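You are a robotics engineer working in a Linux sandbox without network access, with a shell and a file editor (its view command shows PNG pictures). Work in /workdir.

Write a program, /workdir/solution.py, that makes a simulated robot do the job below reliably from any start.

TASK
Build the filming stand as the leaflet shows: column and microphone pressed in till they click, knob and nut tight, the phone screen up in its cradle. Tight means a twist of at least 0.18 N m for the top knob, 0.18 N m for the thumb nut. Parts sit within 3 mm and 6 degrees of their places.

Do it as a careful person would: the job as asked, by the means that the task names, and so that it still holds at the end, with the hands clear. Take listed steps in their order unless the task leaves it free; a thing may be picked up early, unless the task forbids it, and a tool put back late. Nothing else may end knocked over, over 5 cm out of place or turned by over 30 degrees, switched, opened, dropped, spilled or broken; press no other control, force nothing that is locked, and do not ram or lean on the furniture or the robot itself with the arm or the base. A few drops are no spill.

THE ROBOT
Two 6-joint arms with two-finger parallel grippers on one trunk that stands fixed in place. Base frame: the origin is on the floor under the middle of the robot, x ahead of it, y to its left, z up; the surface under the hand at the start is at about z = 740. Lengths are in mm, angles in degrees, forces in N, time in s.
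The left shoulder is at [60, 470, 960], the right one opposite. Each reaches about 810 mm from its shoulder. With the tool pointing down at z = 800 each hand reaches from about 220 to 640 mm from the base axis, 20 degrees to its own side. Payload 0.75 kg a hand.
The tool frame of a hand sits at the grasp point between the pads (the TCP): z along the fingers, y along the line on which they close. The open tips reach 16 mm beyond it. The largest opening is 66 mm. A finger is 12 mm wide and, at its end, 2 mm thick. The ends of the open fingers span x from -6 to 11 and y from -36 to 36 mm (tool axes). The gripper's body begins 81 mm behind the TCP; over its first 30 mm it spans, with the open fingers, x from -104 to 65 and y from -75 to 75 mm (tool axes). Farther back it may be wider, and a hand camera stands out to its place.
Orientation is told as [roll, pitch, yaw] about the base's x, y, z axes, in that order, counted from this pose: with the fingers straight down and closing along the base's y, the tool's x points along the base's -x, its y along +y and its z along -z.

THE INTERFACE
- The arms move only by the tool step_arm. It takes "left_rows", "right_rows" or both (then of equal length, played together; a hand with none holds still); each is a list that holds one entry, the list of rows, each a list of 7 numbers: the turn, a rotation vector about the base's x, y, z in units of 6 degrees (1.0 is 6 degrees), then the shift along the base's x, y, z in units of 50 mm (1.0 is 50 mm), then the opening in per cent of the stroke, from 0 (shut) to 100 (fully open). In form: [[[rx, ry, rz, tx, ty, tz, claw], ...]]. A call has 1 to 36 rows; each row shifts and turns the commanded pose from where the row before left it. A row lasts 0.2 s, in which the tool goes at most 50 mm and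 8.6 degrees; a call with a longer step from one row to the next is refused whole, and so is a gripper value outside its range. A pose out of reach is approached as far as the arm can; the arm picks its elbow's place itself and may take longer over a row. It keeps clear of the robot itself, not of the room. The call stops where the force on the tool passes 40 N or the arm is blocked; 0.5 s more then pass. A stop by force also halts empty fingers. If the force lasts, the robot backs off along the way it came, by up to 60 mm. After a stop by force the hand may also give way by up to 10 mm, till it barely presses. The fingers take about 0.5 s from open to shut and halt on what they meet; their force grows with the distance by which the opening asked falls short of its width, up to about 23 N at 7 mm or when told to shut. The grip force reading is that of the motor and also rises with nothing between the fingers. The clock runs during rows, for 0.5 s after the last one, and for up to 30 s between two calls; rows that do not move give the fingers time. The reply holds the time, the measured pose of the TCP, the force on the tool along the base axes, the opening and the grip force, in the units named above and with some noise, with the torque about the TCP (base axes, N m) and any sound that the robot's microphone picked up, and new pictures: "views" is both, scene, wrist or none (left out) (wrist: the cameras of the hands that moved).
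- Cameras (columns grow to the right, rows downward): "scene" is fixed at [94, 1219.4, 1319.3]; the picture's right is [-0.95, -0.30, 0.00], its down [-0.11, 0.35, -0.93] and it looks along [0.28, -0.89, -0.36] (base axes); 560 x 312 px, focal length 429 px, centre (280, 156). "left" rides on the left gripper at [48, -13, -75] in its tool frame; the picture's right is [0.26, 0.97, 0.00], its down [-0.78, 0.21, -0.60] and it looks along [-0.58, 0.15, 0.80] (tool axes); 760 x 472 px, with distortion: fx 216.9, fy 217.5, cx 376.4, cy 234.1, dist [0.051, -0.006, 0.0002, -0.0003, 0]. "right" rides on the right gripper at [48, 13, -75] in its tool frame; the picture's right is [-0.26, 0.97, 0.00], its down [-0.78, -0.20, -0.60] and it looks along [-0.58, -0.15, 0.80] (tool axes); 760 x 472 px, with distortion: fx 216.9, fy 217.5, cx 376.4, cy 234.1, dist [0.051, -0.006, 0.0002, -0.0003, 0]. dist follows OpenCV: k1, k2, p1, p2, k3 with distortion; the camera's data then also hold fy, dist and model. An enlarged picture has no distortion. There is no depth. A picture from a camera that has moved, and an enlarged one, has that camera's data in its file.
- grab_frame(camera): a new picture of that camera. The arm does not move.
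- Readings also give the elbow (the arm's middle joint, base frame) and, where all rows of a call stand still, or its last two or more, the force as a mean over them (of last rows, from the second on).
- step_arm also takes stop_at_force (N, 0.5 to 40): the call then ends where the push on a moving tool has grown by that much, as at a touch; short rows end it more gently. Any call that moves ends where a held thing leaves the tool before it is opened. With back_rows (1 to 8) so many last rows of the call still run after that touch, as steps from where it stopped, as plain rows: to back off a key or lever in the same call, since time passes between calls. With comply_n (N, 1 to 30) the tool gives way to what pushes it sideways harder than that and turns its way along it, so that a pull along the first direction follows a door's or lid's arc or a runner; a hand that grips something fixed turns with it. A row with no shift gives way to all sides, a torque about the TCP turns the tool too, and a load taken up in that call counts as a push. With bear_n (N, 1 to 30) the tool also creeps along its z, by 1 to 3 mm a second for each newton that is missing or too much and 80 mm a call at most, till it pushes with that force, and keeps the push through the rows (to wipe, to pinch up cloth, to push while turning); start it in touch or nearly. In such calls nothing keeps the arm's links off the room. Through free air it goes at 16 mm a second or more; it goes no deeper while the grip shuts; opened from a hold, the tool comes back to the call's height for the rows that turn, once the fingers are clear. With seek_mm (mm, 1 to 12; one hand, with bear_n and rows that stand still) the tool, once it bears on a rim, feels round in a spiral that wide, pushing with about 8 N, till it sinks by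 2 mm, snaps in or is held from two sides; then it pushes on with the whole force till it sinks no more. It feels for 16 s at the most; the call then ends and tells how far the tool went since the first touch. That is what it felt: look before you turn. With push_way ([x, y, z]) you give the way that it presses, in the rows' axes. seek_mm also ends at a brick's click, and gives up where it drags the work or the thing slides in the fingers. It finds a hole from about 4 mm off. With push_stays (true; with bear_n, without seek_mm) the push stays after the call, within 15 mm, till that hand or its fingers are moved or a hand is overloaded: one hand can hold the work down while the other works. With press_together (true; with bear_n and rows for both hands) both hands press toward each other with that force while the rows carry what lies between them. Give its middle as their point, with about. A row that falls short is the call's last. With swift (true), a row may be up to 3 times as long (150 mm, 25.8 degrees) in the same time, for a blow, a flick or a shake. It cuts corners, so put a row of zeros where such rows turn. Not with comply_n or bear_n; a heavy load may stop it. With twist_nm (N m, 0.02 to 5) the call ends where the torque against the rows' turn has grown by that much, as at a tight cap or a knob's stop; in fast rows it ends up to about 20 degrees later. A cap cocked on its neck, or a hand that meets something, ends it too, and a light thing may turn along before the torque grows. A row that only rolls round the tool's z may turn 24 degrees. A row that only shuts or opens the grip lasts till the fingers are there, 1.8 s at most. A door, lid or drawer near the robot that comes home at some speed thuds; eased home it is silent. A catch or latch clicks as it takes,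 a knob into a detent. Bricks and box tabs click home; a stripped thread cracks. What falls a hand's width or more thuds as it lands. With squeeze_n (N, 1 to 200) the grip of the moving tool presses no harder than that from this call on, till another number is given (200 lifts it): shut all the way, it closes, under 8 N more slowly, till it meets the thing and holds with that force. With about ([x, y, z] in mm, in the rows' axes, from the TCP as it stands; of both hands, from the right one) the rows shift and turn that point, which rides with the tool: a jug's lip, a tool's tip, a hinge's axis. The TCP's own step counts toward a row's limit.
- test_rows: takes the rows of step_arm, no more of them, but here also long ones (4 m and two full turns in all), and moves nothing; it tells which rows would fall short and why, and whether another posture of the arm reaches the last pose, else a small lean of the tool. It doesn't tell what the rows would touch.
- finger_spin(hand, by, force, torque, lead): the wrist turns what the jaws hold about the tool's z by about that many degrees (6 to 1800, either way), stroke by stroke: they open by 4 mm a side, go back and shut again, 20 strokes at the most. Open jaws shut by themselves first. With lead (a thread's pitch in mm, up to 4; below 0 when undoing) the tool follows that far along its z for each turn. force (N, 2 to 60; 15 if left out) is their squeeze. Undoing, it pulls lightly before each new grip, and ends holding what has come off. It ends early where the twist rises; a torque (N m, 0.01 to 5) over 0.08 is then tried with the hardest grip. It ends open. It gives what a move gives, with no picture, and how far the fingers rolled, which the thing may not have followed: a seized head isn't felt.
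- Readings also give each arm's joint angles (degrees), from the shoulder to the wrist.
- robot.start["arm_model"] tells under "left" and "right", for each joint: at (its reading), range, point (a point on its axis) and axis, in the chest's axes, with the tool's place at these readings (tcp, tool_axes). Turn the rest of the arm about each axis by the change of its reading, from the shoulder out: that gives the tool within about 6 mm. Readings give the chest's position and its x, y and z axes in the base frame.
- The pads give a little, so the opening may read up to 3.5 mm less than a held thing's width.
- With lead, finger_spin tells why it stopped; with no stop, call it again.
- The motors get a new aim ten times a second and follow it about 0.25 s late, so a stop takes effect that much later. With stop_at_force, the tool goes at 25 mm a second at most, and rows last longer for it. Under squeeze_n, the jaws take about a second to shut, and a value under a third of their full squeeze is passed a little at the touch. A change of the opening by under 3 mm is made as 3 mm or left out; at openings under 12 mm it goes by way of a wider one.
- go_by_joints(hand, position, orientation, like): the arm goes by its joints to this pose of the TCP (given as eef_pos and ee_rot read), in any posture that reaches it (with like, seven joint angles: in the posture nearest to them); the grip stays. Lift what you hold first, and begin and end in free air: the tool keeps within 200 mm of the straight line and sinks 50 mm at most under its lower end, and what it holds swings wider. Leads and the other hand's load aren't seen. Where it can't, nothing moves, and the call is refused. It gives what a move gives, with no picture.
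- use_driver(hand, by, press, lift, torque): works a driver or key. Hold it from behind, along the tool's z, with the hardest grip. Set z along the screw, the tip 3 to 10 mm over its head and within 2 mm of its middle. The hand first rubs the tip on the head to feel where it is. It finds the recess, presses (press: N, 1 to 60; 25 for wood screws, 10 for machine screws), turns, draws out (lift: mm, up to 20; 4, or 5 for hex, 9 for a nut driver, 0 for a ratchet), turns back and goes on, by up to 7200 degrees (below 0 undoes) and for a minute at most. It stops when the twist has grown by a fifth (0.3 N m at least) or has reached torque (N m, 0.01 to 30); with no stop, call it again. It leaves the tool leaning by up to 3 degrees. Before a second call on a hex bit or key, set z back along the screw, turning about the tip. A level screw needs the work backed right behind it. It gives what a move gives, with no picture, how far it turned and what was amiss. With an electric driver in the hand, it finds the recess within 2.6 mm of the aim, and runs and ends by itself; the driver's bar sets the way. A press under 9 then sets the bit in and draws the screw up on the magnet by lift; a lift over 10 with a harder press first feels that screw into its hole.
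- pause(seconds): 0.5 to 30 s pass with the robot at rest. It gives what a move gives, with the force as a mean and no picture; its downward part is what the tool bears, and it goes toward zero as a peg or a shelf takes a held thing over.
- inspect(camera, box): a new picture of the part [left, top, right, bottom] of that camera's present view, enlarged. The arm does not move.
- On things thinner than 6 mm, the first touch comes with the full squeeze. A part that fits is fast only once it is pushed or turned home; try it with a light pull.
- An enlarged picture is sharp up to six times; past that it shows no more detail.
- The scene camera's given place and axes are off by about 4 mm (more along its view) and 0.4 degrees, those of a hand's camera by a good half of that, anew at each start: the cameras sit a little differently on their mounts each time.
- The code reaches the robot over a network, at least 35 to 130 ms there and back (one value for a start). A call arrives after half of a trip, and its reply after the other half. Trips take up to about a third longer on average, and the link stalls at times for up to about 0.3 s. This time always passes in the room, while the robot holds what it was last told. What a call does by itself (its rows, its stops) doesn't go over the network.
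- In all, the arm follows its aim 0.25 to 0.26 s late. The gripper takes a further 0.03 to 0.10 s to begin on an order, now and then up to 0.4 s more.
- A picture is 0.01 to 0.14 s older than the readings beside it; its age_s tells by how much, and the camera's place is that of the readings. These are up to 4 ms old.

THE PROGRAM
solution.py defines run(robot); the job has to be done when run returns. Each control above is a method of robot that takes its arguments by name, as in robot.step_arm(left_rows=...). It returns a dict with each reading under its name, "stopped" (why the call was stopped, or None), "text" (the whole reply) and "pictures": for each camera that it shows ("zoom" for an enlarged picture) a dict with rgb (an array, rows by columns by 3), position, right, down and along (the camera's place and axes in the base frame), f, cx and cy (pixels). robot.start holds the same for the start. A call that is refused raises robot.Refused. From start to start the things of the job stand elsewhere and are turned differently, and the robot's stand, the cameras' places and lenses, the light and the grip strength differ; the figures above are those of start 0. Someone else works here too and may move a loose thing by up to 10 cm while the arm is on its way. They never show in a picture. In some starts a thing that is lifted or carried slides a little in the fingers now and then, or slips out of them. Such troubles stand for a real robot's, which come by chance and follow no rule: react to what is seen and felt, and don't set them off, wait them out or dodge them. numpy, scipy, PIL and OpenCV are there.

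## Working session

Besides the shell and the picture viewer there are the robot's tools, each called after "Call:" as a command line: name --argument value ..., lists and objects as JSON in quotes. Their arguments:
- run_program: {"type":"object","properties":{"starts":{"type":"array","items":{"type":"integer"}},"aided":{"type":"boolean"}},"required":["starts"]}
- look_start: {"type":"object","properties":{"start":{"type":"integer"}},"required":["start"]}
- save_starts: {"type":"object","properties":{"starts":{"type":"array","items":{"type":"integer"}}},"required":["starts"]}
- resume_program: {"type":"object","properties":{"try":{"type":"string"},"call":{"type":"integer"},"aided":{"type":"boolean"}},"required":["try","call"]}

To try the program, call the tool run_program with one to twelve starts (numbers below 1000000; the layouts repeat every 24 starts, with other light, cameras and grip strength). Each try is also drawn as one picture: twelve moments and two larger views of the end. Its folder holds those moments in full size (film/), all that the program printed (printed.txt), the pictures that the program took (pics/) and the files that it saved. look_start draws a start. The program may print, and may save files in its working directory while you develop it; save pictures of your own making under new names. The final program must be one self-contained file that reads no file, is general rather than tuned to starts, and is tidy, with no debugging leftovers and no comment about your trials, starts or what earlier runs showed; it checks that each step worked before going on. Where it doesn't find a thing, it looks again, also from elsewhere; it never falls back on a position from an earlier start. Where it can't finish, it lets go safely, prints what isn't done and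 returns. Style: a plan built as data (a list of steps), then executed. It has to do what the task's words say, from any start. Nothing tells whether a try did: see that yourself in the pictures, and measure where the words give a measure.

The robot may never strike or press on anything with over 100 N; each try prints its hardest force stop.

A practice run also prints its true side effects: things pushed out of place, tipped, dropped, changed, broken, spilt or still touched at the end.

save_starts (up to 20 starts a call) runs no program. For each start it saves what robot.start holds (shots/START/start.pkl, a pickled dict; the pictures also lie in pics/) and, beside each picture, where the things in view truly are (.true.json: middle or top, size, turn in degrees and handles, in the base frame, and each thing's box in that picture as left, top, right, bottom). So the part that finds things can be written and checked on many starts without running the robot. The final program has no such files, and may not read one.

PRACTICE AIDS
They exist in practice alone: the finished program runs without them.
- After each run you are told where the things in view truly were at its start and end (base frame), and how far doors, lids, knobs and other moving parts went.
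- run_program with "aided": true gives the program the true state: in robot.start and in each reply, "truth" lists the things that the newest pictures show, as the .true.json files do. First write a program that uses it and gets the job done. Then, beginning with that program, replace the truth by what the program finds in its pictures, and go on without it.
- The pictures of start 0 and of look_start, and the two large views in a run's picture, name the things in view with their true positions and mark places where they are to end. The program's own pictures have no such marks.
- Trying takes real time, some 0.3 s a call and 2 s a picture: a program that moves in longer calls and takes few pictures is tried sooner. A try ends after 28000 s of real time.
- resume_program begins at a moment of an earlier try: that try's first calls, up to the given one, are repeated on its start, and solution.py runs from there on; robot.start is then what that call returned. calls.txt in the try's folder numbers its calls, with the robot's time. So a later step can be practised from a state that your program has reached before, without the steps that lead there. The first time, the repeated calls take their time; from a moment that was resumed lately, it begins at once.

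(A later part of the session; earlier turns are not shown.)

View /workdir/dev/sheet.png

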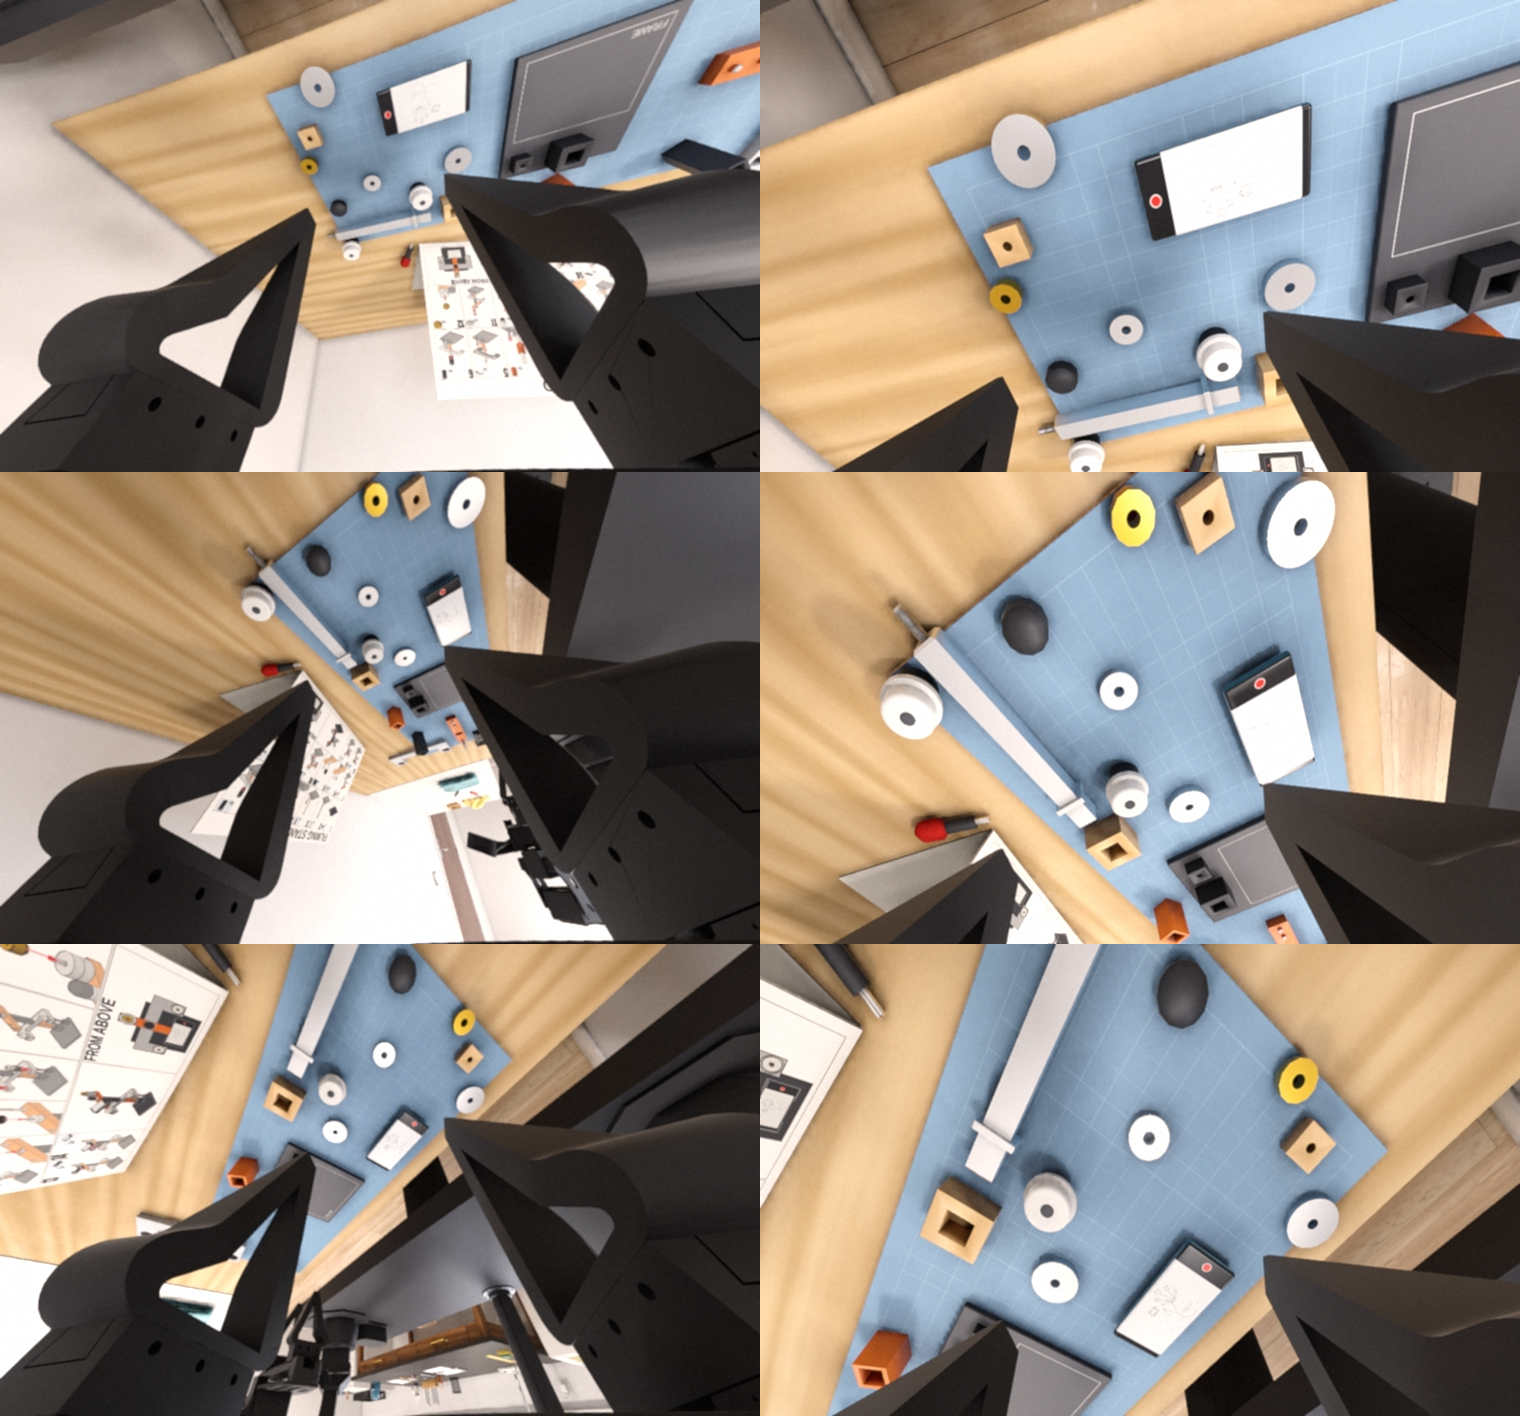

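```bash
cd /workdir && ls && wc -l src/*.py && cat src/a_geom.py src/b_parts.py
```

```text
__pycache__
build.sh
dev
dv.sh
lg.sh
old
pics
runs
shots
solution.py
src
start0
   301 src/a_geom.py
   176 src/b_parts.py
   205 src/c_vision.py
    65 src/d_kin.py
   318 src/e_arm.py
    78 src/f_mat.py
   192 src/g_room.py
   191 src/h_search.py
   287 src/i_grasp.py
   166 src/j_scout.py
   136 src/k_fitting.py
   446 src/l_builder.py
    64 src/m_plan.py
  2625 total
import re
from contextlib import suppress
from copy import copy
from dataclasses import dataclass
from functools import cache, cached_property, lru_cache

import cv2
import numpy as np
from scipy.optimize import minimize
from scipy.spatial import ConvexHull, cKDTree
from scipy.spatial.transform import Rotation

# ---------------------------------------------------------------------------
# Poses: 4x4 matrices, millimetres and degrees
# ---------------------------------------------------------------------------
X, Y, Z = np.eye(3)
DOWN = np.diag([-1.0, 1.0, -1.0, 1.0])


def unit(v):
    return np.asarray(v, float) / (np.linalg.norm(v, axis=-1, keepdims=True) + 1e-12)


def norm(v):
    return float(np.linalg.norm(v))


def turn(vector):
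    """Rotation matrix of a rotation vector in degrees."""
    return cv2.Rodrigues(np.radians(np.asarray(vector, float)))[0]


def turn_of(T):
    return np.degrees(Rotation.from_matrix(T[..., :3, :3]).as_rotvec())


def pose(p=(0, 0, 0), R=None):
    T = np.eye(4)
    T[:3, 3] = p
    if R is not None:
        T[:3, :3] = R[:3, :3]
    return T


def spin(axis, angles):
    """Poses turned about axis 0, 1 or 2 by one angle or by each of many."""
    i, j = (axis + 1) % 3, (axis + 2) % 3
    T = np.zeros(np.shape(angles) + (4, 4))
    T[..., axis, axis] = T[..., 3, 3] = 1
    T[..., i, i] = T[..., j, j] = np.cos(np.radians(angles))
    T[..., j, i] = np.sin(np.radians(angles))
    T[..., i, j] = -T[..., j, i]
    return T


def inv(T):
    result = T.copy()
    result[..., :3, :3] = np.swapaxes(T[..., :3, :3], -1, -2)
    result[..., :3, 3] = -(T[..., :3, :3] * T[..., :3, 3:]).sum(-2)
    return result


def apply(T, points):
    """One point or many, carried by one pose or by each of many."""
    points = np.asarray(points, float)
    place = T[..., :3, 3] if points.ndim == 1 else T[..., None, :3, 3]
    return points @ np.swapaxes(T[..., :3, :3], -1, -2) + place


def shifted(T, by):
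    result = T + np.zeros(np.shape(by)[:-1] + (4, 4))
    result[..., :3, 3] += by
    return result


def nudged(T, step):
    """T shifted by step[:3] and turned about its own origin by step[3:] (outer axes)."""
    return pose(T[:3, 3] + step[:3], turn(step[3:]) @ T[:3, :3])


def gap(A, B):
    """The step that nudges A into B."""
    return np.concatenate([B[..., :3, 3] - A[..., :3, 3], turn_of(B @ inv(A))], -1)


def between(A, B, count):
    """So many poses on the straight way from A to B, both included."""
    return np.array([nudged(A, step) for step in np.linspace(0, gap(A, B), count)])


def yaw_of(T):
    return float(np.degrees(np.arctan2(T[1, 0] - T[0, 1], T[0, 0] + T[1, 1])))


def tilt_of(T):
    return float(np.degrees(np.arccos(np.clip(T[2, 2], -1, 1))))


def wrap(angle, period=360.0):
    return (angle + period / 2) % period - period / 2


def aimed(azimuth, tilt):
    """The tool leaning from straight down toward an azimuth, its camera underneath."""
    return spin(2, azimuth) @ spin(1, -np.asarray(tilt, float)) @ DOWN


# ---------------------------------------------------------------------------
# Shapes: convex solids (for hiding and collision) and the edges a camera sees
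# ---------------------------------------------------------------------------
STEP, LINE = 0, 1


def rect(x0, x1, y0, y1, z):
    return [(x0, y0, z), (x1, y0, z), (x1, y1, z), (x0, y1, z)]


def square(width, z, x=0.0, y=0.0):
    return rect(x - width / 2, x + width / 2, y - width / 2, y + width / 2, z)


def circle(radius, z, x=0.0, y=0.0, n=24):
    a = np.arange(n) * 2 * np.pi / n
    return np.stack([x + radius * np.cos(a), y + radius * np.sin(a), np.full(n, float(z))], 1)


class Shape:
    def __init__(self, spacing=1.0, halo=-0.35, berth=0.0):
        """spacing: of its edge points; halo: how much more than itself it hides; berth: the room it is given."""
        self.spacing, self.halo, self.berth = spacing, halo, berth
        self.corners, self.limbs, self.bends = [], [], []
        self.points, self.tangents, self.kinds = np.zeros((0, 3)), np.zeros((0, 3)), np.zeros(0, int)

    def count(self, length):
        return max(2, int(length / self.spacing))

    def _edges(self, points, tangents, kind):
        self.points = np.vstack([self.points, points])
        self.tangents = np.vstack([self.tangents, np.broadcast_to(tangents, points.shape)])
        self.kinds = np.append(self.kinds, np.full(len(points), kind))

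    def line(self, a, b, kind=STEP):
        a, b = np.array(a, float), np.array(b, float)
        length = norm(b - a)
        margin = min(0.25, 1.2 / length)
        self._edges(a + np.linspace(margin, 1 - margin, self.count(length))[:, None] * (b - a), unit(b - a), kind)
        return self

    def loop(self, corners, kind=STEP):
        for a, b in zip(corners, list(corners[1:]) + [corners[0]]):
            self.line(a, b, kind)
        return self

    def ring(self, radius, z, x=0.0, y=0.0):
        rim = circle(1, 0, n=max(20, self.count(6.3 * radius)))
        self._edges(rim * radius + (x, y, z), np.cross(Z, rim), STEP)
        return self

    def solid(self, corners):
        self.corners.append(np.array(corners, float))
        return self

    def prism(self, bottom, top, foot=True):
        self.solid(list(bottom) + list(top)).loop(top)
        for a, b in zip(bottom, top):
            self.line(a, b)
        return self.loop(bottom) if foot else self

    def box(self, x0, x1, y0, y1, z0, z1, foot=True):
        return self.prism(rect(x0, x1, y0, y1, z0), rect(x0, x1, y0, y1, z1), foot)

    def post(self, width, z0, z1, x=0.0, y=0.0, foot=True):
        return self.prism(square(width, z0, x, y), square(width, z1, x, y), foot)

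    def lathe(self, profile, rings=(), x=0.0, y=0.0):
        """A convex turned body; profile holds (radius, z), rings the entries that are sharp edges."""
        self.solid(np.vstack([circle(r, z, x, y, 12) for r, z in profile]))
        self.limbs += [(x, y, *a, *b) for a, b in zip(profile, profile[1:]) if abs(b[1] - a[1]) > 0.3]
        normals = [(0, -1), *(np.diff(profile, axis=0)[:, ::-1] * (1, -1)), (0, 1)]
        for i, (r, z) in enumerate(profile):
            if i in rings:
                self.ring(r, z, x, y)
            elif i:
                rim = circle(1, 0, n=self.count(6.3 * r))
                self.bends.append((rim * r + (x, y, z), rim, *(rim * out + up * Z for out, up in normals[i:i + 2])))
        return self

    def rod(self, radius, z0, z1, x=0.0, y=0.0, rings=(0, 1)):
        return self.lathe([(radius, z0), (radius, z1)], rings, x, y)

    @cached_property
    def planes(self):
        """For each solid: its faces (n, d with n.x + d < 0 inside), its middle and its half size."""
        result = []
        for corners in self.corners:
            low, high = corners.min(0), corners.max(0)
            box = np.hstack([np.vstack([np.eye(3), -np.eye(3)]), np.concatenate([-high, low])[:, None]])
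            faces = np.unique(np.round(np.vstack([ConvexHull(corners).equations, box]), 4) + 0.0, axis=0)
            result.append((faces, (low + high) / 2, (high - low) / 2))
        return result

    @cached_property
    def hull(self):
        corners = np.vstack(self.corners)
        return corners[ConvexHull(corners).vertices]

    @cached_property
    def middle(self):
        return (self.hull.min(0) + self.hull.max(0)) / 2

    @cached_property
    def radius(self):
        return np.linalg.norm(self.hull - self.middle, axis=1).max()

    @cached_property
    def skin(self):
        """Points all over the surface, the corners and edges first."""
        spacing, edges, faces = np.clip(self.radius / 10, 3.5, 25), [], []
        for corners in self.corners:
            for a, b, c in corners[ConvexHull(corners).simplices]:
                n = int(2 * max(norm(a - b), norm(b - c), norm(c - a)) / spacing) + 1
                i, j = np.nonzero(np.add.outer(np.arange(n + 1), np.arange(n + 1)) <= n)
                points = (np.outer(i, a) + np.outer(j, b) + np.outer(n - i - j, c)) / n
                edges.append(points[i * j * (n - i - j) == 0])
                faces.append(points)
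        points = np.vstack(self.corners + edges + faces)
        tree, covered, kept = cKDTree(points), np.zeros(len(points), bool), []
        for i in range(len(points)):
            if not covered[i]:
                kept.append(i)
                covered[tree.query_ball_point(points[i], 0.9 * spacing)] = True
        return np.vstack([points[kept], self.hull])

    def outline(self, eye):
        """Edge points, tangents and kinds for an eye at this place in the shape's own frame."""
        points, tangents, kinds = [self.points], [self.tangents], [self.kinds]
        for rim, outward, below, above in self.bends:
            grazed = ((eye - rim) * below).sum(1) * ((eye - rim) * above).sum(1) < 0
            points.append(rim[grazed])
            tangents.append(np.cross(Z, outward[grazed]))
            kinds.append(np.full(grazed.sum(), STEP))
        for x, y, r0, z0, r1, z1 in self.limbs:
            slope = (r1 - r0) / (z1 - z0)
            cosine = (r0 + slope * (eye[2] - z0)) / (np.hypot(eye[0] - x, eye[1] - y) + 1e-9)
            if abs(cosine) >= 1:
                continue
            share = np.linspace(0.12, 0.88, self.count(1.5 * np.hypot(r1 - r0, z1 - z0)))[:, None]
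            for side in (-1, 1):
                a = np.arctan2(eye[1] - y, eye[0] - x) + side * np.arccos(cosine)
                p0, p1 = (np.array([x + r * np.cos(a), y + r * np.sin(a), z]) for r, z in ((r0, z0), (r1, z1)))
                points.append(p0 + share * (p1 - p0))
                tangents.append(np.tile(unit(p1 - p0), (len(share), 1)))
                kinds.append(np.full(len(share), STEP))
        return np.vstack(points), np.vstack(tangents), np.concatenate(kinds)

    def hides(self, points, eye, grow):
        """Which of the points (own frame) lie behind or in a solid that is grown by so much."""
        hidden = np.zeros(len(points), bool)
        ray = eye - points
        square_length = (ray ** 2).sum(1)
        for faces, middle, half in self.planes:
            along = np.clip(((middle - points) * ray).sum(1) / square_length, 0, 1)
            miss = ((points + along[:, None] * ray - middle) ** 2).sum(1)
            near = np.flatnonzero((miss < (norm(half) + max(grow, 0)) ** 2) & ~hidden)
            if len(near):
                height = points[near] @ faces[:, :3].T + faces[:, 3] - grow
                rate = ray[near] @ faces[:, :3].T + 1e-9
                cross = -height / rate
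                enter = np.where(rate < 0, cross, 0).max(1)
                leave = np.where(rate > 0, cross, 1).min(1)
                hidden[near] = np.maximum(enter, 0) < np.minimum(leave, 1)
        return hidden

    def distance(self, points, cap):
        """About how far each point (own frame) lies outside the solids, cap at the most."""
        result = np.full(points.shape[:-1], float(cap))
        for faces, middle, half in self.planes:
            offset = np.abs(points - middle) - half
            near = (offset[..., 0] < cap) & (offset[..., 1] < cap) & (offset[..., 2] < cap)
            if near.any():
                result[near] = np.minimum(result[near], (faces[:, :3] @ points[near].T + faces[:, 3:]).max(0))
        return result


def clearance(movers, obstacles, cap):
    """How near shapes come to the obstacles (cap at the most); movers holds each shape with its many poses."""
    result = np.full(len(movers[0][1]), float(cap))
    middles = np.array([apply(poses, shape.middle) for shape, poses in movers])
    sizes = np.array([shape.radius + shape.berth for shape, _ in movers])[:, None]
    for body in obstacles:
        back, other = inv(body.world), body.shape
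        bounds = other.distance(apply(back, middles), 400) - sizes - other.berth
        for (shape, poses), bound in zip(movers, bounds):
            near, berth = bound < result, shape.berth + other.berth
            if near.any():
                if shape.radius < other.radius:
                    distance = other.distance(apply(back @ poses[near], shape.skin), cap + berth)
                else:
                    distance = shape.distance(apply(inv(back @ poses[near]), other.skin), cap + berth)
                result[near] = np.minimum(result[near], distance.min(1) - berth)
    return result
# ---------------------------------------------------------------------------
# The things of the job. The world frame lies in the middle of the mat's top, x away from the robot.
# A part's frame is upright and unturned when the part is built in; its origin is under its (main) hole.
# ---------------------------------------------------------------------------
MAT_HALF = np.array([150.0, 400.0])
MAT_HEIGHT, TABLE_LEVEL, TABLE_FRONT = 746.0, -6.0, -190.0
COLUMN_AT, MIC_AT = np.array([55.1, 0.0]), np.array([55.1, -61.9])
LAMP_HOLE, BOOM_STUD, CRADLE_AT, PITCH = np.array([-53.7, 95.8]), 55.2, -89.8, 1.25


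def mat_shape(grid):
    shape = Shape(2.0).loop(rect(-149.8, 149.8, -399.8, 399.8, 0))
    for x in range(-130, 131, 20) if grid else ():
        shape.line((x, -380, 0), (x, 380, 0), LINE)
    for y in range(-380, 381, 20) if grid else ():
        shape.line((-130, y, 0), (130, y, 0), LINE)
    return shape


def base_shape():
    return (Shape().post(169, 0, 11.7, foot=False).loop(rect(-76.1, 22.1, -72.9, 72.9, 11.8), LINE)
            .post(39.4, 11.7, 41.6, *COLUMN_AT).loop(square(20.3, 41.6, *COLUMN_AT))
            .post(23.5, 11.7, 29.6, *MIC_AT).ring(3.1, 29.6, *MIC_AT))


def column_shape():
    return (Shape().prism(square(17.1, 0), square(20.1, 1.5)).post(20.1, 1.5, 27.6, foot=False)
            .post(29.5, 27.6, 33.4).post(20.1, 33.4, 193.2, foot=False)
            .prism(square(20.1, 193.2), square(16, 195.4), foot=False)
            .lathe([(3.86, 195.4), (3.86, 216.6), (3.0, 217.7)], [2]))


def mic_shape():
    return (Shape().rod(2.9, 0, 13.8, rings=[0]).rod(6.85, 13.8, 43.6, rings=[0])
            .lathe([(7.2, 43.6), (11.3, 47.9), (11.3, 65.5), (8.2, 70.6), (2.5, 73.8)], [0]))


def spacer_shape(height):
    return Shape().post(29.6, 0, height - 0.4).loop(square(20.6, height - 0.4))


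def yoke_shape():
    shape = Shape().solid(rect(-17, 17, -76, 76, 0) + rect(-17, 17, -76, 76, 15.6)).loop(square(20.2, 15.6))
    corners = [(17, -116.9), (17, 116.9), (-74.9, 116.9), (-74.9, 75.1), (-17, 75.1), (-17, -75.1), (-74.9, -75.1),
               (-74.9, -116.9)]
    for z in (0.1, 15.6):
        shape.loop([(x, y, z) for x, y in corners])
    for x, y in corners:
        shape.line((x, y, 0), (x, y, 15.6))
    for side in (-1, 1):
        arm = (-74.9, 17, side * 75.1, side * 116.9)
        shape.solid(rect(*arm, 0) + rect(*arm, 15.6)).ring(14.8, 15.6, LAMP_HOLE[0], side * LAMP_HOLE[1])
    return shape


def boom_shape():
    shape = Shape().box(-114.6, 75, -15.8, 15.8, 0.1, 15.6).loop(square(20.2, 15.6))
    shape.lathe([(3.86, 15.6), (3.86, 55), (3.0, 56)], [0, 2], BOOM_STUD)
    for x in (CRADLE_AT - 14, CRADLE_AT + 14):
        shape.rod(3.8, 15.6, 21.5, x, rings=[0])
    return shape


def disc_shape(radius, height, hole):
    return Shape().rod(radius, 0, height).ring(hole, height)


def knob_shape():
    dome = [(15 * np.cos(a), 17 + 6.8 * np.sin(a)) for a in np.radians(np.linspace(0, 80, 6))]
    return Shape().rod(8.5, 0, 4, rings=[0]).rod(15.7, 4, 17).lathe(dome)


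def nut_shape():
    return Shape().rod(8.7, 0, 3.6, rings=[0]).rod(12.75, 3.6, 15.9).ring(4.1, 15.9)


def lamp_shape():
    return (Shape().lathe([(1, 0), (13.5, 0), (14.75, 1.3), (14.75, 23.6)]).rod(20, 23.6, 28.8)
            .lathe([(17, 28.8), (17, 43), (16.6, 44.5), (15.5, 45.6), (14, 46)]).ring(5, 46.2))


def cradle_shape():
    shape = Shape().solid(rect(-28.7, 28.7, -60, 60, 0) + rect(-28.7, 28.7, -60, 60, 7.8))
    wall = [(-31.5, 31), (-31.5, 62.4), (31.5, 62.4), (31.5, 31), (28.8, 31), (28.8, 59.8), (-28.8, 59.8), (-28.8, 31)]
    for side in (-1, 1):
        for z in (0.1, 7.8):
            shape.line((side * 28.7, -31, z), (side * 28.7, 31, z))
        shape.ring(4.2, 7.8, side * 14).loop(rect(-20, 20, side * 31, side * 52.5, 7.8))
        shape.loop([(x, side * y, 14.7) for x, y in wall])
        for x, y in wall[:4]:
            shape.line((x, side * y, 0), (x, side * y, 14.7))
        for (x0, y0), (x1, y1) in zip(wall[:3], wall[1:4]):
            shape.line((x0, side * y0, 0.1), (x1, side * y1, 0.1))
        for x0, x1, y0 in ((-31.5, -28.8, 31), (28.8, 31.5, 31), (-31.5, 31.5, 59.8)):
            shape.solid(rect(x0, x1, side * y0, side * 62.4, 0) + rect(x0, x1, side * y0, side * 62.4, 14.7))
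    return shape


def phone_shape():
    shape = Shape().box(-27.6, 27.6, -58.5, 58.5, 0.6, 8.4).ring(4.2, 8.7, 0, -49.5)
    return shape.line((-26, -40.2, 8.7), (26, -40.2, 8.7)).line((-26, 52.7, 8.7), (26, 52.7, 8.7))


def leaflet_shape():
    board = [(0, -211, -4), (0, 211, -4), (146, 211, 255), (146, -211, 255)]
    return Shape(3.0, berth=2).solid(board + [(250, y, z) for _, y, z in board]).loop(board)


def slab(x0, x1, y0, y1, z0, z1, **options):
    return Shape(**options).solid(rect(x0, x1, y0, y1, z0) + rect(x0, x1, y0, y1, z1))


SHAPES = {
    "base": base_shape(), "column": column_shape(), "microphone": mic_shape(),
    "short spacer": spacer_shape(55), "long spacer": spacer_shape(75), "yoke": yoke_shape(), "boom": boom_shape(),
    "washer": disc_shape(15, 9, 4.25), "weight": disc_shape(21, 11.9, 4.1), "knob": knob_shape(), "nut": nut_shape(),
    "lamp": lamp_shape(), "cradle": cradle_shape(), "phone": phone_shape(),
    "column rest": Shape().post(44, 0, 32).loop(square(21.4, 32)),
    "microphone rest": Shape().post(26, 0, 18).ring(3.5, 18),
    "leaflet": leaflet_shape(),
}


# The gripper in its tool frame. A finger's frame lies on its gripping face; side is +1 or -1 along y.
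def finger_shape(side):
    tip = [(-1.3, 0, 15.8), (8.5, 0, 15.8), (-1.3, 2.5, 15.8), (8.5, 2.5, 15.8)]
    knee = [(-19, 4.5, -38), (18.5, 4.5, -38), (-19, 16, -38), (18.5, 22, -38)]
    heel = [(-25, 6, -54), (26, 6, -48), (26, 24, -48), (26, 6, -56), (26, 24, -56), (-22, 20, -54)]
    root = [(x, y, -79) for x in (-21, 21) for y in (7, 27)]
    shape = Shape(halo=1.8)
    for corners in (tip + knee, knee + heel + root):
        shape.solid([(x, side * y, z) for x, y, z in corners])
    return shape


def palm_shape(side):
    shape = Shape(halo=2.0, berth=4)
    for x0, x1, y0, y1, z0, z1 in ((-22, 22, -75, 75, -104, -79), (20, 34, -35, 35, -104, -79),
                                   (-39, 22, -23, 23, -215, -104), (-66, -38, -15, 15, -136, -104)):
        shape.solid(rect(x0, x1, y0, y1, z0) + rect(x0, x1, y0, y1, z1))
    shape.solid([(x, y, z) for x, z in ((-108, -116), (-99, -88), (-58, -108), (-69, -139)) for y in (-23, 23)])
    return shape.solid([(x, side * y, z) for x, z in ((44, -84), (54, -70), (67, -80), (58, -94), (34, -92))
                        for y in (4, 26)])


FOREARM_SHAPE = slab(-30, 320, -28, 28, -26, 26, halo=2.0, berth=12)
UPPER_ARM_SHAPE = slab(-25, 85, -35, 35, 0, 330, halo=2.0, berth=12)

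# What the arms keep clear of: the table, the wall at its right end, the robot's own stand (in its frame)
# and, till they are found, the room that the parts and the leaflet may take
TABLE_SHAPE = slab(TABLE_FRONT, 600, -700, 700, -60, TABLE_LEVEL).solid(
    rect(-150, 150, -400, 400, -60) + rect(-150, 150, -400, 400, 0))
WALL_SHAPE = slab(-700, 600, -800, -695, -60, 900)
STAND_SHAPE = slab(-300, 175, -620, 620, 600, 833).rod(95, 833, 910, 60, 470).rod(95, 833, 910, 60, -470)
UNSEEN_SHAPE = slab(-200, 250, -480, 480, 0, 230).solid(rect(168, 500, -350, 400, 0) + rect(320, 500, -350, 400, 275))

# A part's paints from its foot up (each reaches to that height), the turn about its z that changes nothing,
# and the ways in which it can rest (tilts about its x and y), the usual one first
KINDS = {
    "base": ({"dark": 99}, 360, [(0, 0)]),
    "yoke": ({"pale": 99}, 360, [(0, 0), (180, 0)]),
    "boom": ({"orange": 15.7, "pale": 99}, 360, [(0, 0), (90, 0), (-90, 0)]),
    "cradle": ({"dark": 99}, 180, [(0, 0), (180, 0)]),
    "phone": ({"pale": 99}, 360, [(0, 0)]),
    "column rest": ({"wood": 99}, 90, [(0, 0)]),
    "column": ({"pale": 999}, 90, [(0, 91.7)]),
    "lamp": ({"dark": 23.7, "pale": 99}, 0, [(0, 0), (0, 77), (0, 101), (0, 180)]),
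    "long spacer": ({"dark": 99}, 90, [(0, 0), (0, 90)]),
    "short spacer": ({"orange": 99}, 90, [(0, 0), (0, 90)]),
    "microphone rest": ({"wood": 99}, 90, [(0, 0)]),
    "microphone": ({"pale": 13.8, "dark": 43.6, "red": 99}, 0, [(0, 83)]),
    "weight": ({"pale": 99}, 0, [(0, 0), (0, 90)]),
    "knob": ({"dark": 99}, 0, [(0, 0), (0, 90), (0, 170)]),
    "washer": ({"pale": 99}, 0, [(0, 0), (0, 90)]),
    "nut": ({"brass": 99}, 0, [(0, 0), (0, 180), (0, 90)]),
}
```

```bash
cd /workdir && cat src/i_grasp.py
```

```text
# ---------------------------------------------------------------------------
# Choosing how to hold a part
# ---------------------------------------------------------------------------
# Where a part may be pinched: the point, the angle from its y to the line of closing, its width there, and a cost
BITES = {
    "column": [((0, 0, z), 90, 20.1, abs(z - 95) / 3) for z in (45, 60, 78, 95, 112, 128, 142)],
    "microphone": [((0, 0, 56), 90, 22.6, 0), ((0, 0, 32), 90, 13.7, 6)],
    "short spacer": [((0, 0, z), 90, 29.6, abs(z - 30) / 3) for z in (18, 30, 43)],
    "long spacer": [((0, 0, z), 90, 29.6, abs(z - 38) / 4) for z in (22, 38, 52, 64)],
    "yoke": [((0, y, 9), 90, 34, abs(y) / 2.5) for y in (0, -20, 20, -40, 40, -58, 58)]
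    + [((-25, y, 9), 0, 41.8, 90) for y in (-96, 96)],
    "boom": [((x, 0, 9), 0, 31.6, abs(x + 5) / 2.5) for x in (-60, -40, -20, 0, 20)],
    "washer": [((0, 0, z), 90, 30, 5 * (z - 6.5)) for z in (6.5, 7.5, 8.5)],
    "weight": [((0, 0, z), 90, 42, 4 * (z - 7)) for z in (7, 9, 11)],
    "knob": [((0, 0, z), 90, 31.4, 3 * (z - 11)) for z in (11, 14)],
    "nut": [((0, 0, z), 90, 25.5, 3 * (z - 10)) for z in (10, 13)],
    "lamp": [((0, 0, 38.5), 90, 34, 0), ((0, 0, 12), 90, 29.5, 60)],
    "cradle": [((0, y, z), 90, 57.4, abs(y) / 2 + 4 * (z - 6)) for y in (0, -14, 14) for z in (6, 8)],
    "phone": [((0, y, z), 90, 55.2, abs(y) / 2 + 4 * (z - 6.5)) for y in (0, -14, 14) for z in (6.5, 8.5)],
}
# Where a built part may be pressed down (at a width of 0: with the tips of the shut fingers), and the tool's leans
LEANS = np.union1d(np.arange(-175, 180, 10), [0])
PRESSES = {
    "column": ([((0, 0, 46), 90, 20.1, 0)] + [((0, 0, 204), angle, 7.7, 40) for angle in range(0, 90, 15)],
               LEANS[LEANS >= 0]),
    "microphone": ([((0, 6, 85), 90, 0, 0)], np.arange(60, 81, 5)),
    "base": ([((x, y, 22), angle, 0, np.hypot(x + 15, y) / 6) for x in (-58, -22) for y in (-55, -20, 20, 55)
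              for angle in range(10, 360, 20)], np.arange(15, 76, 15)),
}
# Where on a built part another may be set down for a while, and how large that may be
LEDGES = {
    "base": ([(x, y, 11.7) for x in (-58, -30, 0) for y in (-55, -25, 0, 25, 55)], 130),
    "yoke": ([(0, y, 15.6) for y in (-96, -55, 55, 96)], 25),
    "boom": ([(x, 0, 15.6) for x in (-48,)], 25),
}
HAND_HULL = np.vstack([palm_shape(1).hull, palm_shape(-1).hull, finger_shape(1).hull, finger_shape(-1).hull])


def lowest_of_hand(tools):
    return (tools[..., 2, :3] @ HAND_HULL.T).min(-1) + tools[..., 2, 3]


class Grasps:
    """Grasps of a kind of part: the tool's poses in the part's frame, in all its symmetries, the widths and costs.

    give: the share by which a width may shrink as the part turns in the fingers."""

    def __init__(self, kind, poses, widths, costs, give=0.0):
        self.turned = spin(2, np.arange(0, 360, KINDS[kind][1] or 10)) @ poses[:, None]
        self.widths, self.costs, self.give = np.array(widths), np.array(costs), give


def askew(bites):
    """These bites of a square part, turned to take it by its corners. That will do for fetching it."""
    return [(apply(spin(2, skew), (0, -back, point[2])), angle + skew, width * np.abs(spin(2, skew)[0]).sum(),
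             cost + 2 * abs(skew) + 3 * back)
            for point, angle, width, cost in bites for skew in (-30, -17, 17, 30) for back in (0, 5)]


@cache
def grasps_of(kind, manner="square"):
    """The grasps for carrying a part ("square" or "askew") or for "pressing" it."""
    leans = {0: np.arange(0, 180, 5), 90: np.arange(0, 180, 10)}.get(KINDS[kind][1], LEANS)
    bites, leans = PRESSES[kind] if manner == "pressing" else (BITES[kind], leans)
    bites = askew(bites) if manner == "askew" else bites
    tools = (spin(1, -leans)[:, None] @ DOWN @ spin(2, [0, 180])).reshape(-1, 4, 4) @ pose(-PINCH)
    poses = np.vstack([pose(point) @ spin(2, angle) @ tools for point, angle, _, _ in bites])
    widths, costs = (np.repeat([bite[i] for bite in bites], len(tools)) for i in (2, 3))
    part = [Body(kind, SHAPES[kind], pose(z * Z)) for z in (-2, 2)]
    fingers = [(finger_shape(s), poses @ shifted(np.eye(4), np.outer(widths / 2 * s, Y))) for s in (-1, 1)]
    free = (clearance([(palm_shape(s), poses) for s in (-1, 1)], part, 3) > 0) & (clearance(fingers, part, 1) > -0.8)
    return Grasps(kind, poses[free], widths[free], costs[free], 0.25 * (manner == "askew"))


@dataclass(eq=False)
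class Hold:
    """One way of holding a part at one place: the tool's pose in the part's frame, and how it comes and goes."""
    arm: Arm
    part: Body
    grasp: np.ndarray
    width: float
    narrowest: float
    postures: np.ndarray
    opening: float = 0.0
    way: tuple = (0, 0, 1)
    height: float = 0.0
    drop: float = 0.0
    cost: float = 0.0


class Holds:
    """The ways in which an arm can hold a part at a pose, carry it so high from there, and let go of it.

    drop: how far over the pose the part is let go; twist: how far the hand must be able to turn it there;
    keep_off: more bodies to keep clear of; margin: more room for all that reaches as high as the part."""

    def __init__(self, room, arm, part, P, height, drop=0.0, twist=0.0, grasps=None, keep_off=(), margin=0.0):
        self.arm, self.grasps, self.known = arm, grasps or grasps_of(part.name), {}
        self.height, self.drop = height, drop
        self.part, self.obstacles = Body(part.name, part.shape, P), room.obstacles(part) + list(keep_off)
        self.firm = [b for b in self.obstacles if b is room.table or b in room.built or b.name.endswith("rest")]
        self.margin, level = margin, P[2, 3] + 5 if margin else np.inf
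        self.firm = [body for body in self.firm if apply(body.world, body.shape.hull)[:, 2].max() < level]
        self.tools = shifted(P, drop * Z) @ self.grasps.turned
        moves = [pose(Z * rise) for rise in np.linspace(0, height - drop, int((height - drop) / 30) + 2)]
        self.turns = int(np.ceil(twist / 9))
        moves = list(P @ spin(2, np.linspace(-twist, 0, self.turns, endpoint=False)) @ inv(P)) + moves
        self.q = arm.joints(np.array(moves)[:, None, None] @ self.tools)
        smooth = np.abs(np.diff(self.q, axis=0)).max((0, 3)) < 45
        above = lowest_of_hand(self.tools) > ground_at(P[:3, 3]) - 7
        self.bounds = np.where(smooth & above, strain(self.q).max(0) + 20 * (drop > 0), np.inf)
        for failed in room.shunned:
            alike = self.tools[..., :3, 2] @ (failed.part.T @ failed.grasp)[:3, 2] > 0.93
            self.bounds += 40 * alike * (failed.arm is arm)

    def danger(self, q, opening):
        """The cost of what the arm comes near in these postures. Fingers may all but touch what is firm."""
        palm, *fingers, forearm = self.arm.movers(q, opening)
        loose = [body for body in self.obstacles if body not in self.firm]
        room = np.minimum(clearance([palm, forearm], self.obstacles, 18), clearance(fingers, loose, 18)) - self.margin
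        return crowding(room, 1, 12, 60) + crowding(clearance(fingers, self.firm, 4), 0.6, 4, 15 + 6 * self.margin)

    def best(self, g):
        """The best hold with this grasp, or None."""
        if g not in self.known:
            holds, costs = {}, self.bounds[g].copy()
            able = np.isfinite(costs)
            if able.any():
                costs[able] += self.danger(self.q[0, g, able], self.grasps.widths[g])

            def surcharge(s):
                holds[s] = self.hold(g, s)
                return holds[s].cost - costs[s] if holds[s] else np.inf

            self.known[g] = holds.get(cheapest(costs, surcharge, 12))
        return self.known[g]

    def hold(self, g, s):
        arm, tool, width, q = self.arm, self.tools[g, s], self.grasps.widths[g], self.q[:, g, s]
        cost = self.bounds[g, s] + self.danger(q, width).max()
        back, up = -tool[:3, 2], Z - tool[:3, 1] * tool[2, 1]
        ways = ((unit(up + back), 0), (unit(up), 1), (back, 2)) if np.isfinite(cost) else ()
        options = [(way, min(width + spare, Arm.STROKE), price + extra)
                   for way, price in ways for spare, extra in ((20, 0), (10, 10))]
        paths = [arm.joints(shifted(tool, np.outer((0, 7, 15, 28, BACK_OFF), way))) for way, _, _ in options]
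        bounds, dangers = [option[2] + strain(path).max() / 2 for option, path in zip(options, paths)], {}

        def surcharge(i):
            path, opening = np.vstack([q[:self.turns], paths[i]]), options[i][1]
            room = clearance(arm.movers(path, opening), [self.part], 12)
            dangers[i] = np.inf if room.min() < 1 else self.danger(path, opening).max() + 2 * (12 - room[-1])
            return dangers[i]

        i = cheapest(bounds, surcharge, 12)
        if i is None:
            return None
        way, opening, _ = options[i]
        return Hold(arm, self.part, self.grasps.turned[g, s], width, width * (1 - self.grasps.give),
                    np.vstack([q, paths[i]]), opening, way, self.height, self.drop, cost + bounds[i] + dangers[i])

    @cached_property
    def costs(self):
        """For each grasp, the cost of its best hold."""
        holds = [self.best(g) for g in range(len(self.bounds))]
        return self.grasps.costs + [hold.cost if hold else np.inf for hold in holds]


class InHand:
    """Ways in which an arm has a part in its hand, wherever it got it."""

    def __init__(self, arm, part, grasps):
        self.arm, self.part, self.grasps = arm, part, grasps
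        self.costs, self.bounds = grasps.costs, np.zeros((len(grasps.costs), 1))

    def best(self, g):
        width = self.grasps.widths[g]
        return Hold(self.arm, self.part, self.grasps.turned[g, 0], width, width, self.arm.q[None])


class Held(InHand):
    """The one way in which an arm holds what it has in its hand now."""

    def __init__(self, arm):
        super().__init__(arm, arm.held, Grasps(arm.held.name, inv(arm.held.T)[None], [arm.width + 0.8], [0]))

    @property
    def is_firm(self):
        """Whether the pads lie square on the part, and enough of both."""
        part, pad = self.part, np.array([(x, 0, z) for x in (0, 2.4, 4.8, 7.2) for z in range(-5, 16, 2)])
        pads = [apply(inv(part.T), pad + side * (self.arm.width / 2 - 2) * Y) for side in (-1, 1)]
        is_square = (grasps_of(part.name).turned[..., :3, 1] @ part.T[1, :3]).max() > np.cos(np.radians(12))
        return is_square and all((part.shape.distance(points, 1) < 0).sum() > 4 for points in pads)


def best_carry(*places):
    """The cost of the cheapest grasp that holds at all of these places, and its holds."""
    grasps = places[0].grasps
    bounds = grasps.costs + sum(place.bounds.min(1) for place in places)

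    def total(g):
        if any(place.best(g) is None for place in places):
            return np.inf
        return grasps.costs[g] + sum(place.best(g).cost for place in places)

    g = cheapest(bounds, lambda g: total(g) - bounds[g], 25)
    return (np.inf, None) if g is None else (total(g), [place.best(g) for place in places])


def spots_for(room, part, tilts):
    """Poses in which the part could be set down so tilted for a while, and for each whether it lies on a ledge."""
    shape, period, rest = part.shape, KINDS[part.name][1], resting(part.name, tilts)
    yaws = np.arange(0, 360, 20) if any(tilts) else np.arange(0, period or 1, 15)
    grid = np.stack(np.meshgrid(np.arange(-150, 121, 30), np.arange(-600, 601, 40), [0]), -1).reshape(-1, 3)
    beyond = (np.abs(grid[:, :2]) - MAT_HALF).max(1)
    places = list(grid[beyond < -max(14, shape.radius / 3)])
    places += list(grid[(beyond > shape.radius + 5) & (grid[:, 0] > TABLE_FRONT + shape.radius)] + Z * TABLE_LEVEL)
    on_ground = len(places)
    for body in room.built:
        points, most = LEDGES.get(body.name, ([], 0))
        places += [apply(body.world, point) for point in points if shape.radius < most]
    spots = shifted(spin(2, yaws) @ rest, np.array(places)[:, None])
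    ledge = np.repeat(np.arange(len(places)) >= on_ground, len(yaws))
    spots = spots.reshape(-1, 4, 4)
    free = clearance([(shape, shifted(spots, 14 * Z))], room.obstacles(part), 13) > 12
    return spots[free], ledge[free]


def best_detour(part, picks, seats, now, then, any_way_up=False):
    """The cost of the cheapest way to a seat with a new grip at a spot between, and the holds of its first leg.

    now and then: the room as it is, and as it will be for the second leg."""
    usual, *others = KINDS[part.name][2]
    others.sort(key=lambda tilts: abs(tilt_of(resting(part.name, tilts)) - tilt_of(part.world)))
    for tilts in [usual, *others] if any_way_up else [usual]:
        cost, holds = detour(part, tilts, picks, seats, now, then)
        if holds:
            break
    return cost, holds


def long_detour(part, picks, seats, room):
    """Like best_detour, but with a new grip at two spots."""
    arms = {pick.arm for pick in picks if np.isfinite(pick.costs).any()}
    any_way = [InHand(arm, part, grasps_of(part.name)) for arm in room.arms if arm in arms]
    cost, holds = best_detour(part, any_way, seats, room, room) if arms else (np.inf, None)
    if holds:
        stage = Holds(room, holds[1].arm, part, holds[1].part.T, LIFT)
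        more, holds = best_detour(part, picks, [stage], room, room, True)
        cost += more
    return cost, holds


def detour(part, tilts, picks, seats, now, then):
    """The best detour on which the part is set down so tilted."""
    (spots, ledge), rest = spots_for(then, part, tilts), resting(part.name, tilts)
    free = clearance([(part.shape, shifted(spots, 14 * Z))], now.obstacles(part), 13) > 12
    spots, ledge = spots[free & (~ledge | (now is then))], ledge[free & (~ledge | (now is then))]

    def bounds(holds):
        result = np.full(len(spots), np.inf)
        for g in np.flatnonzero(np.isfinite(holds.costs)):
            turned = holds.grasps.turned[g, ::1 + holds.grasps.turned.shape[1] // 13]
            for chosen, tools in ((ledge, turned), (~ledge, turned[lowest_of_hand(rest @ turned) > 0])):
                if chosen.any() and len(tools):
                    costs = holds.costs[g] + strain(holds.arm.joints(spots[chosen, None] @ tools)).min(1)
                    result[chosen] = np.minimum(result[chosen], costs)
        return result

    first, second = (np.array([bounds(holds) for holds in ends] or [0 * ledge]) for ends in (picks, seats))
    neighbours = [body for body in {*now.obstacles(part), *then.obstacles(part)} if body.name not in ("table", "base")]
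    room = clearance([(part.shape, spots)], neighbours, 70)
    extra = np.where(ledge, 30, 0.4 * (70 - room)) + np.linalg.norm(spots[:, :3, 3] - part.place, axis=1) / 40
    costs, legs = first.min(0) + second.min(0) + extra, {}

    def surcharge(i):
        total = extra[i]
        for ends, bound, room in ((seats, second, then), (picks, first, now))[not seats:]:
            end = ends[bound[:, i].argmin()]
            cost, legs[i] = best_carry(end, Holds(room, end.arm, part, spots[i], LIFT, grasps=end.grasps))
            total += cost
            if legs[i] is None:
                break
        legs[i] = total, legs[i]
        return total - costs[i]

    i = cheapest(costs, surcharge, 70, 150)
    return (np.inf, None) if i is None else legs[i]
```

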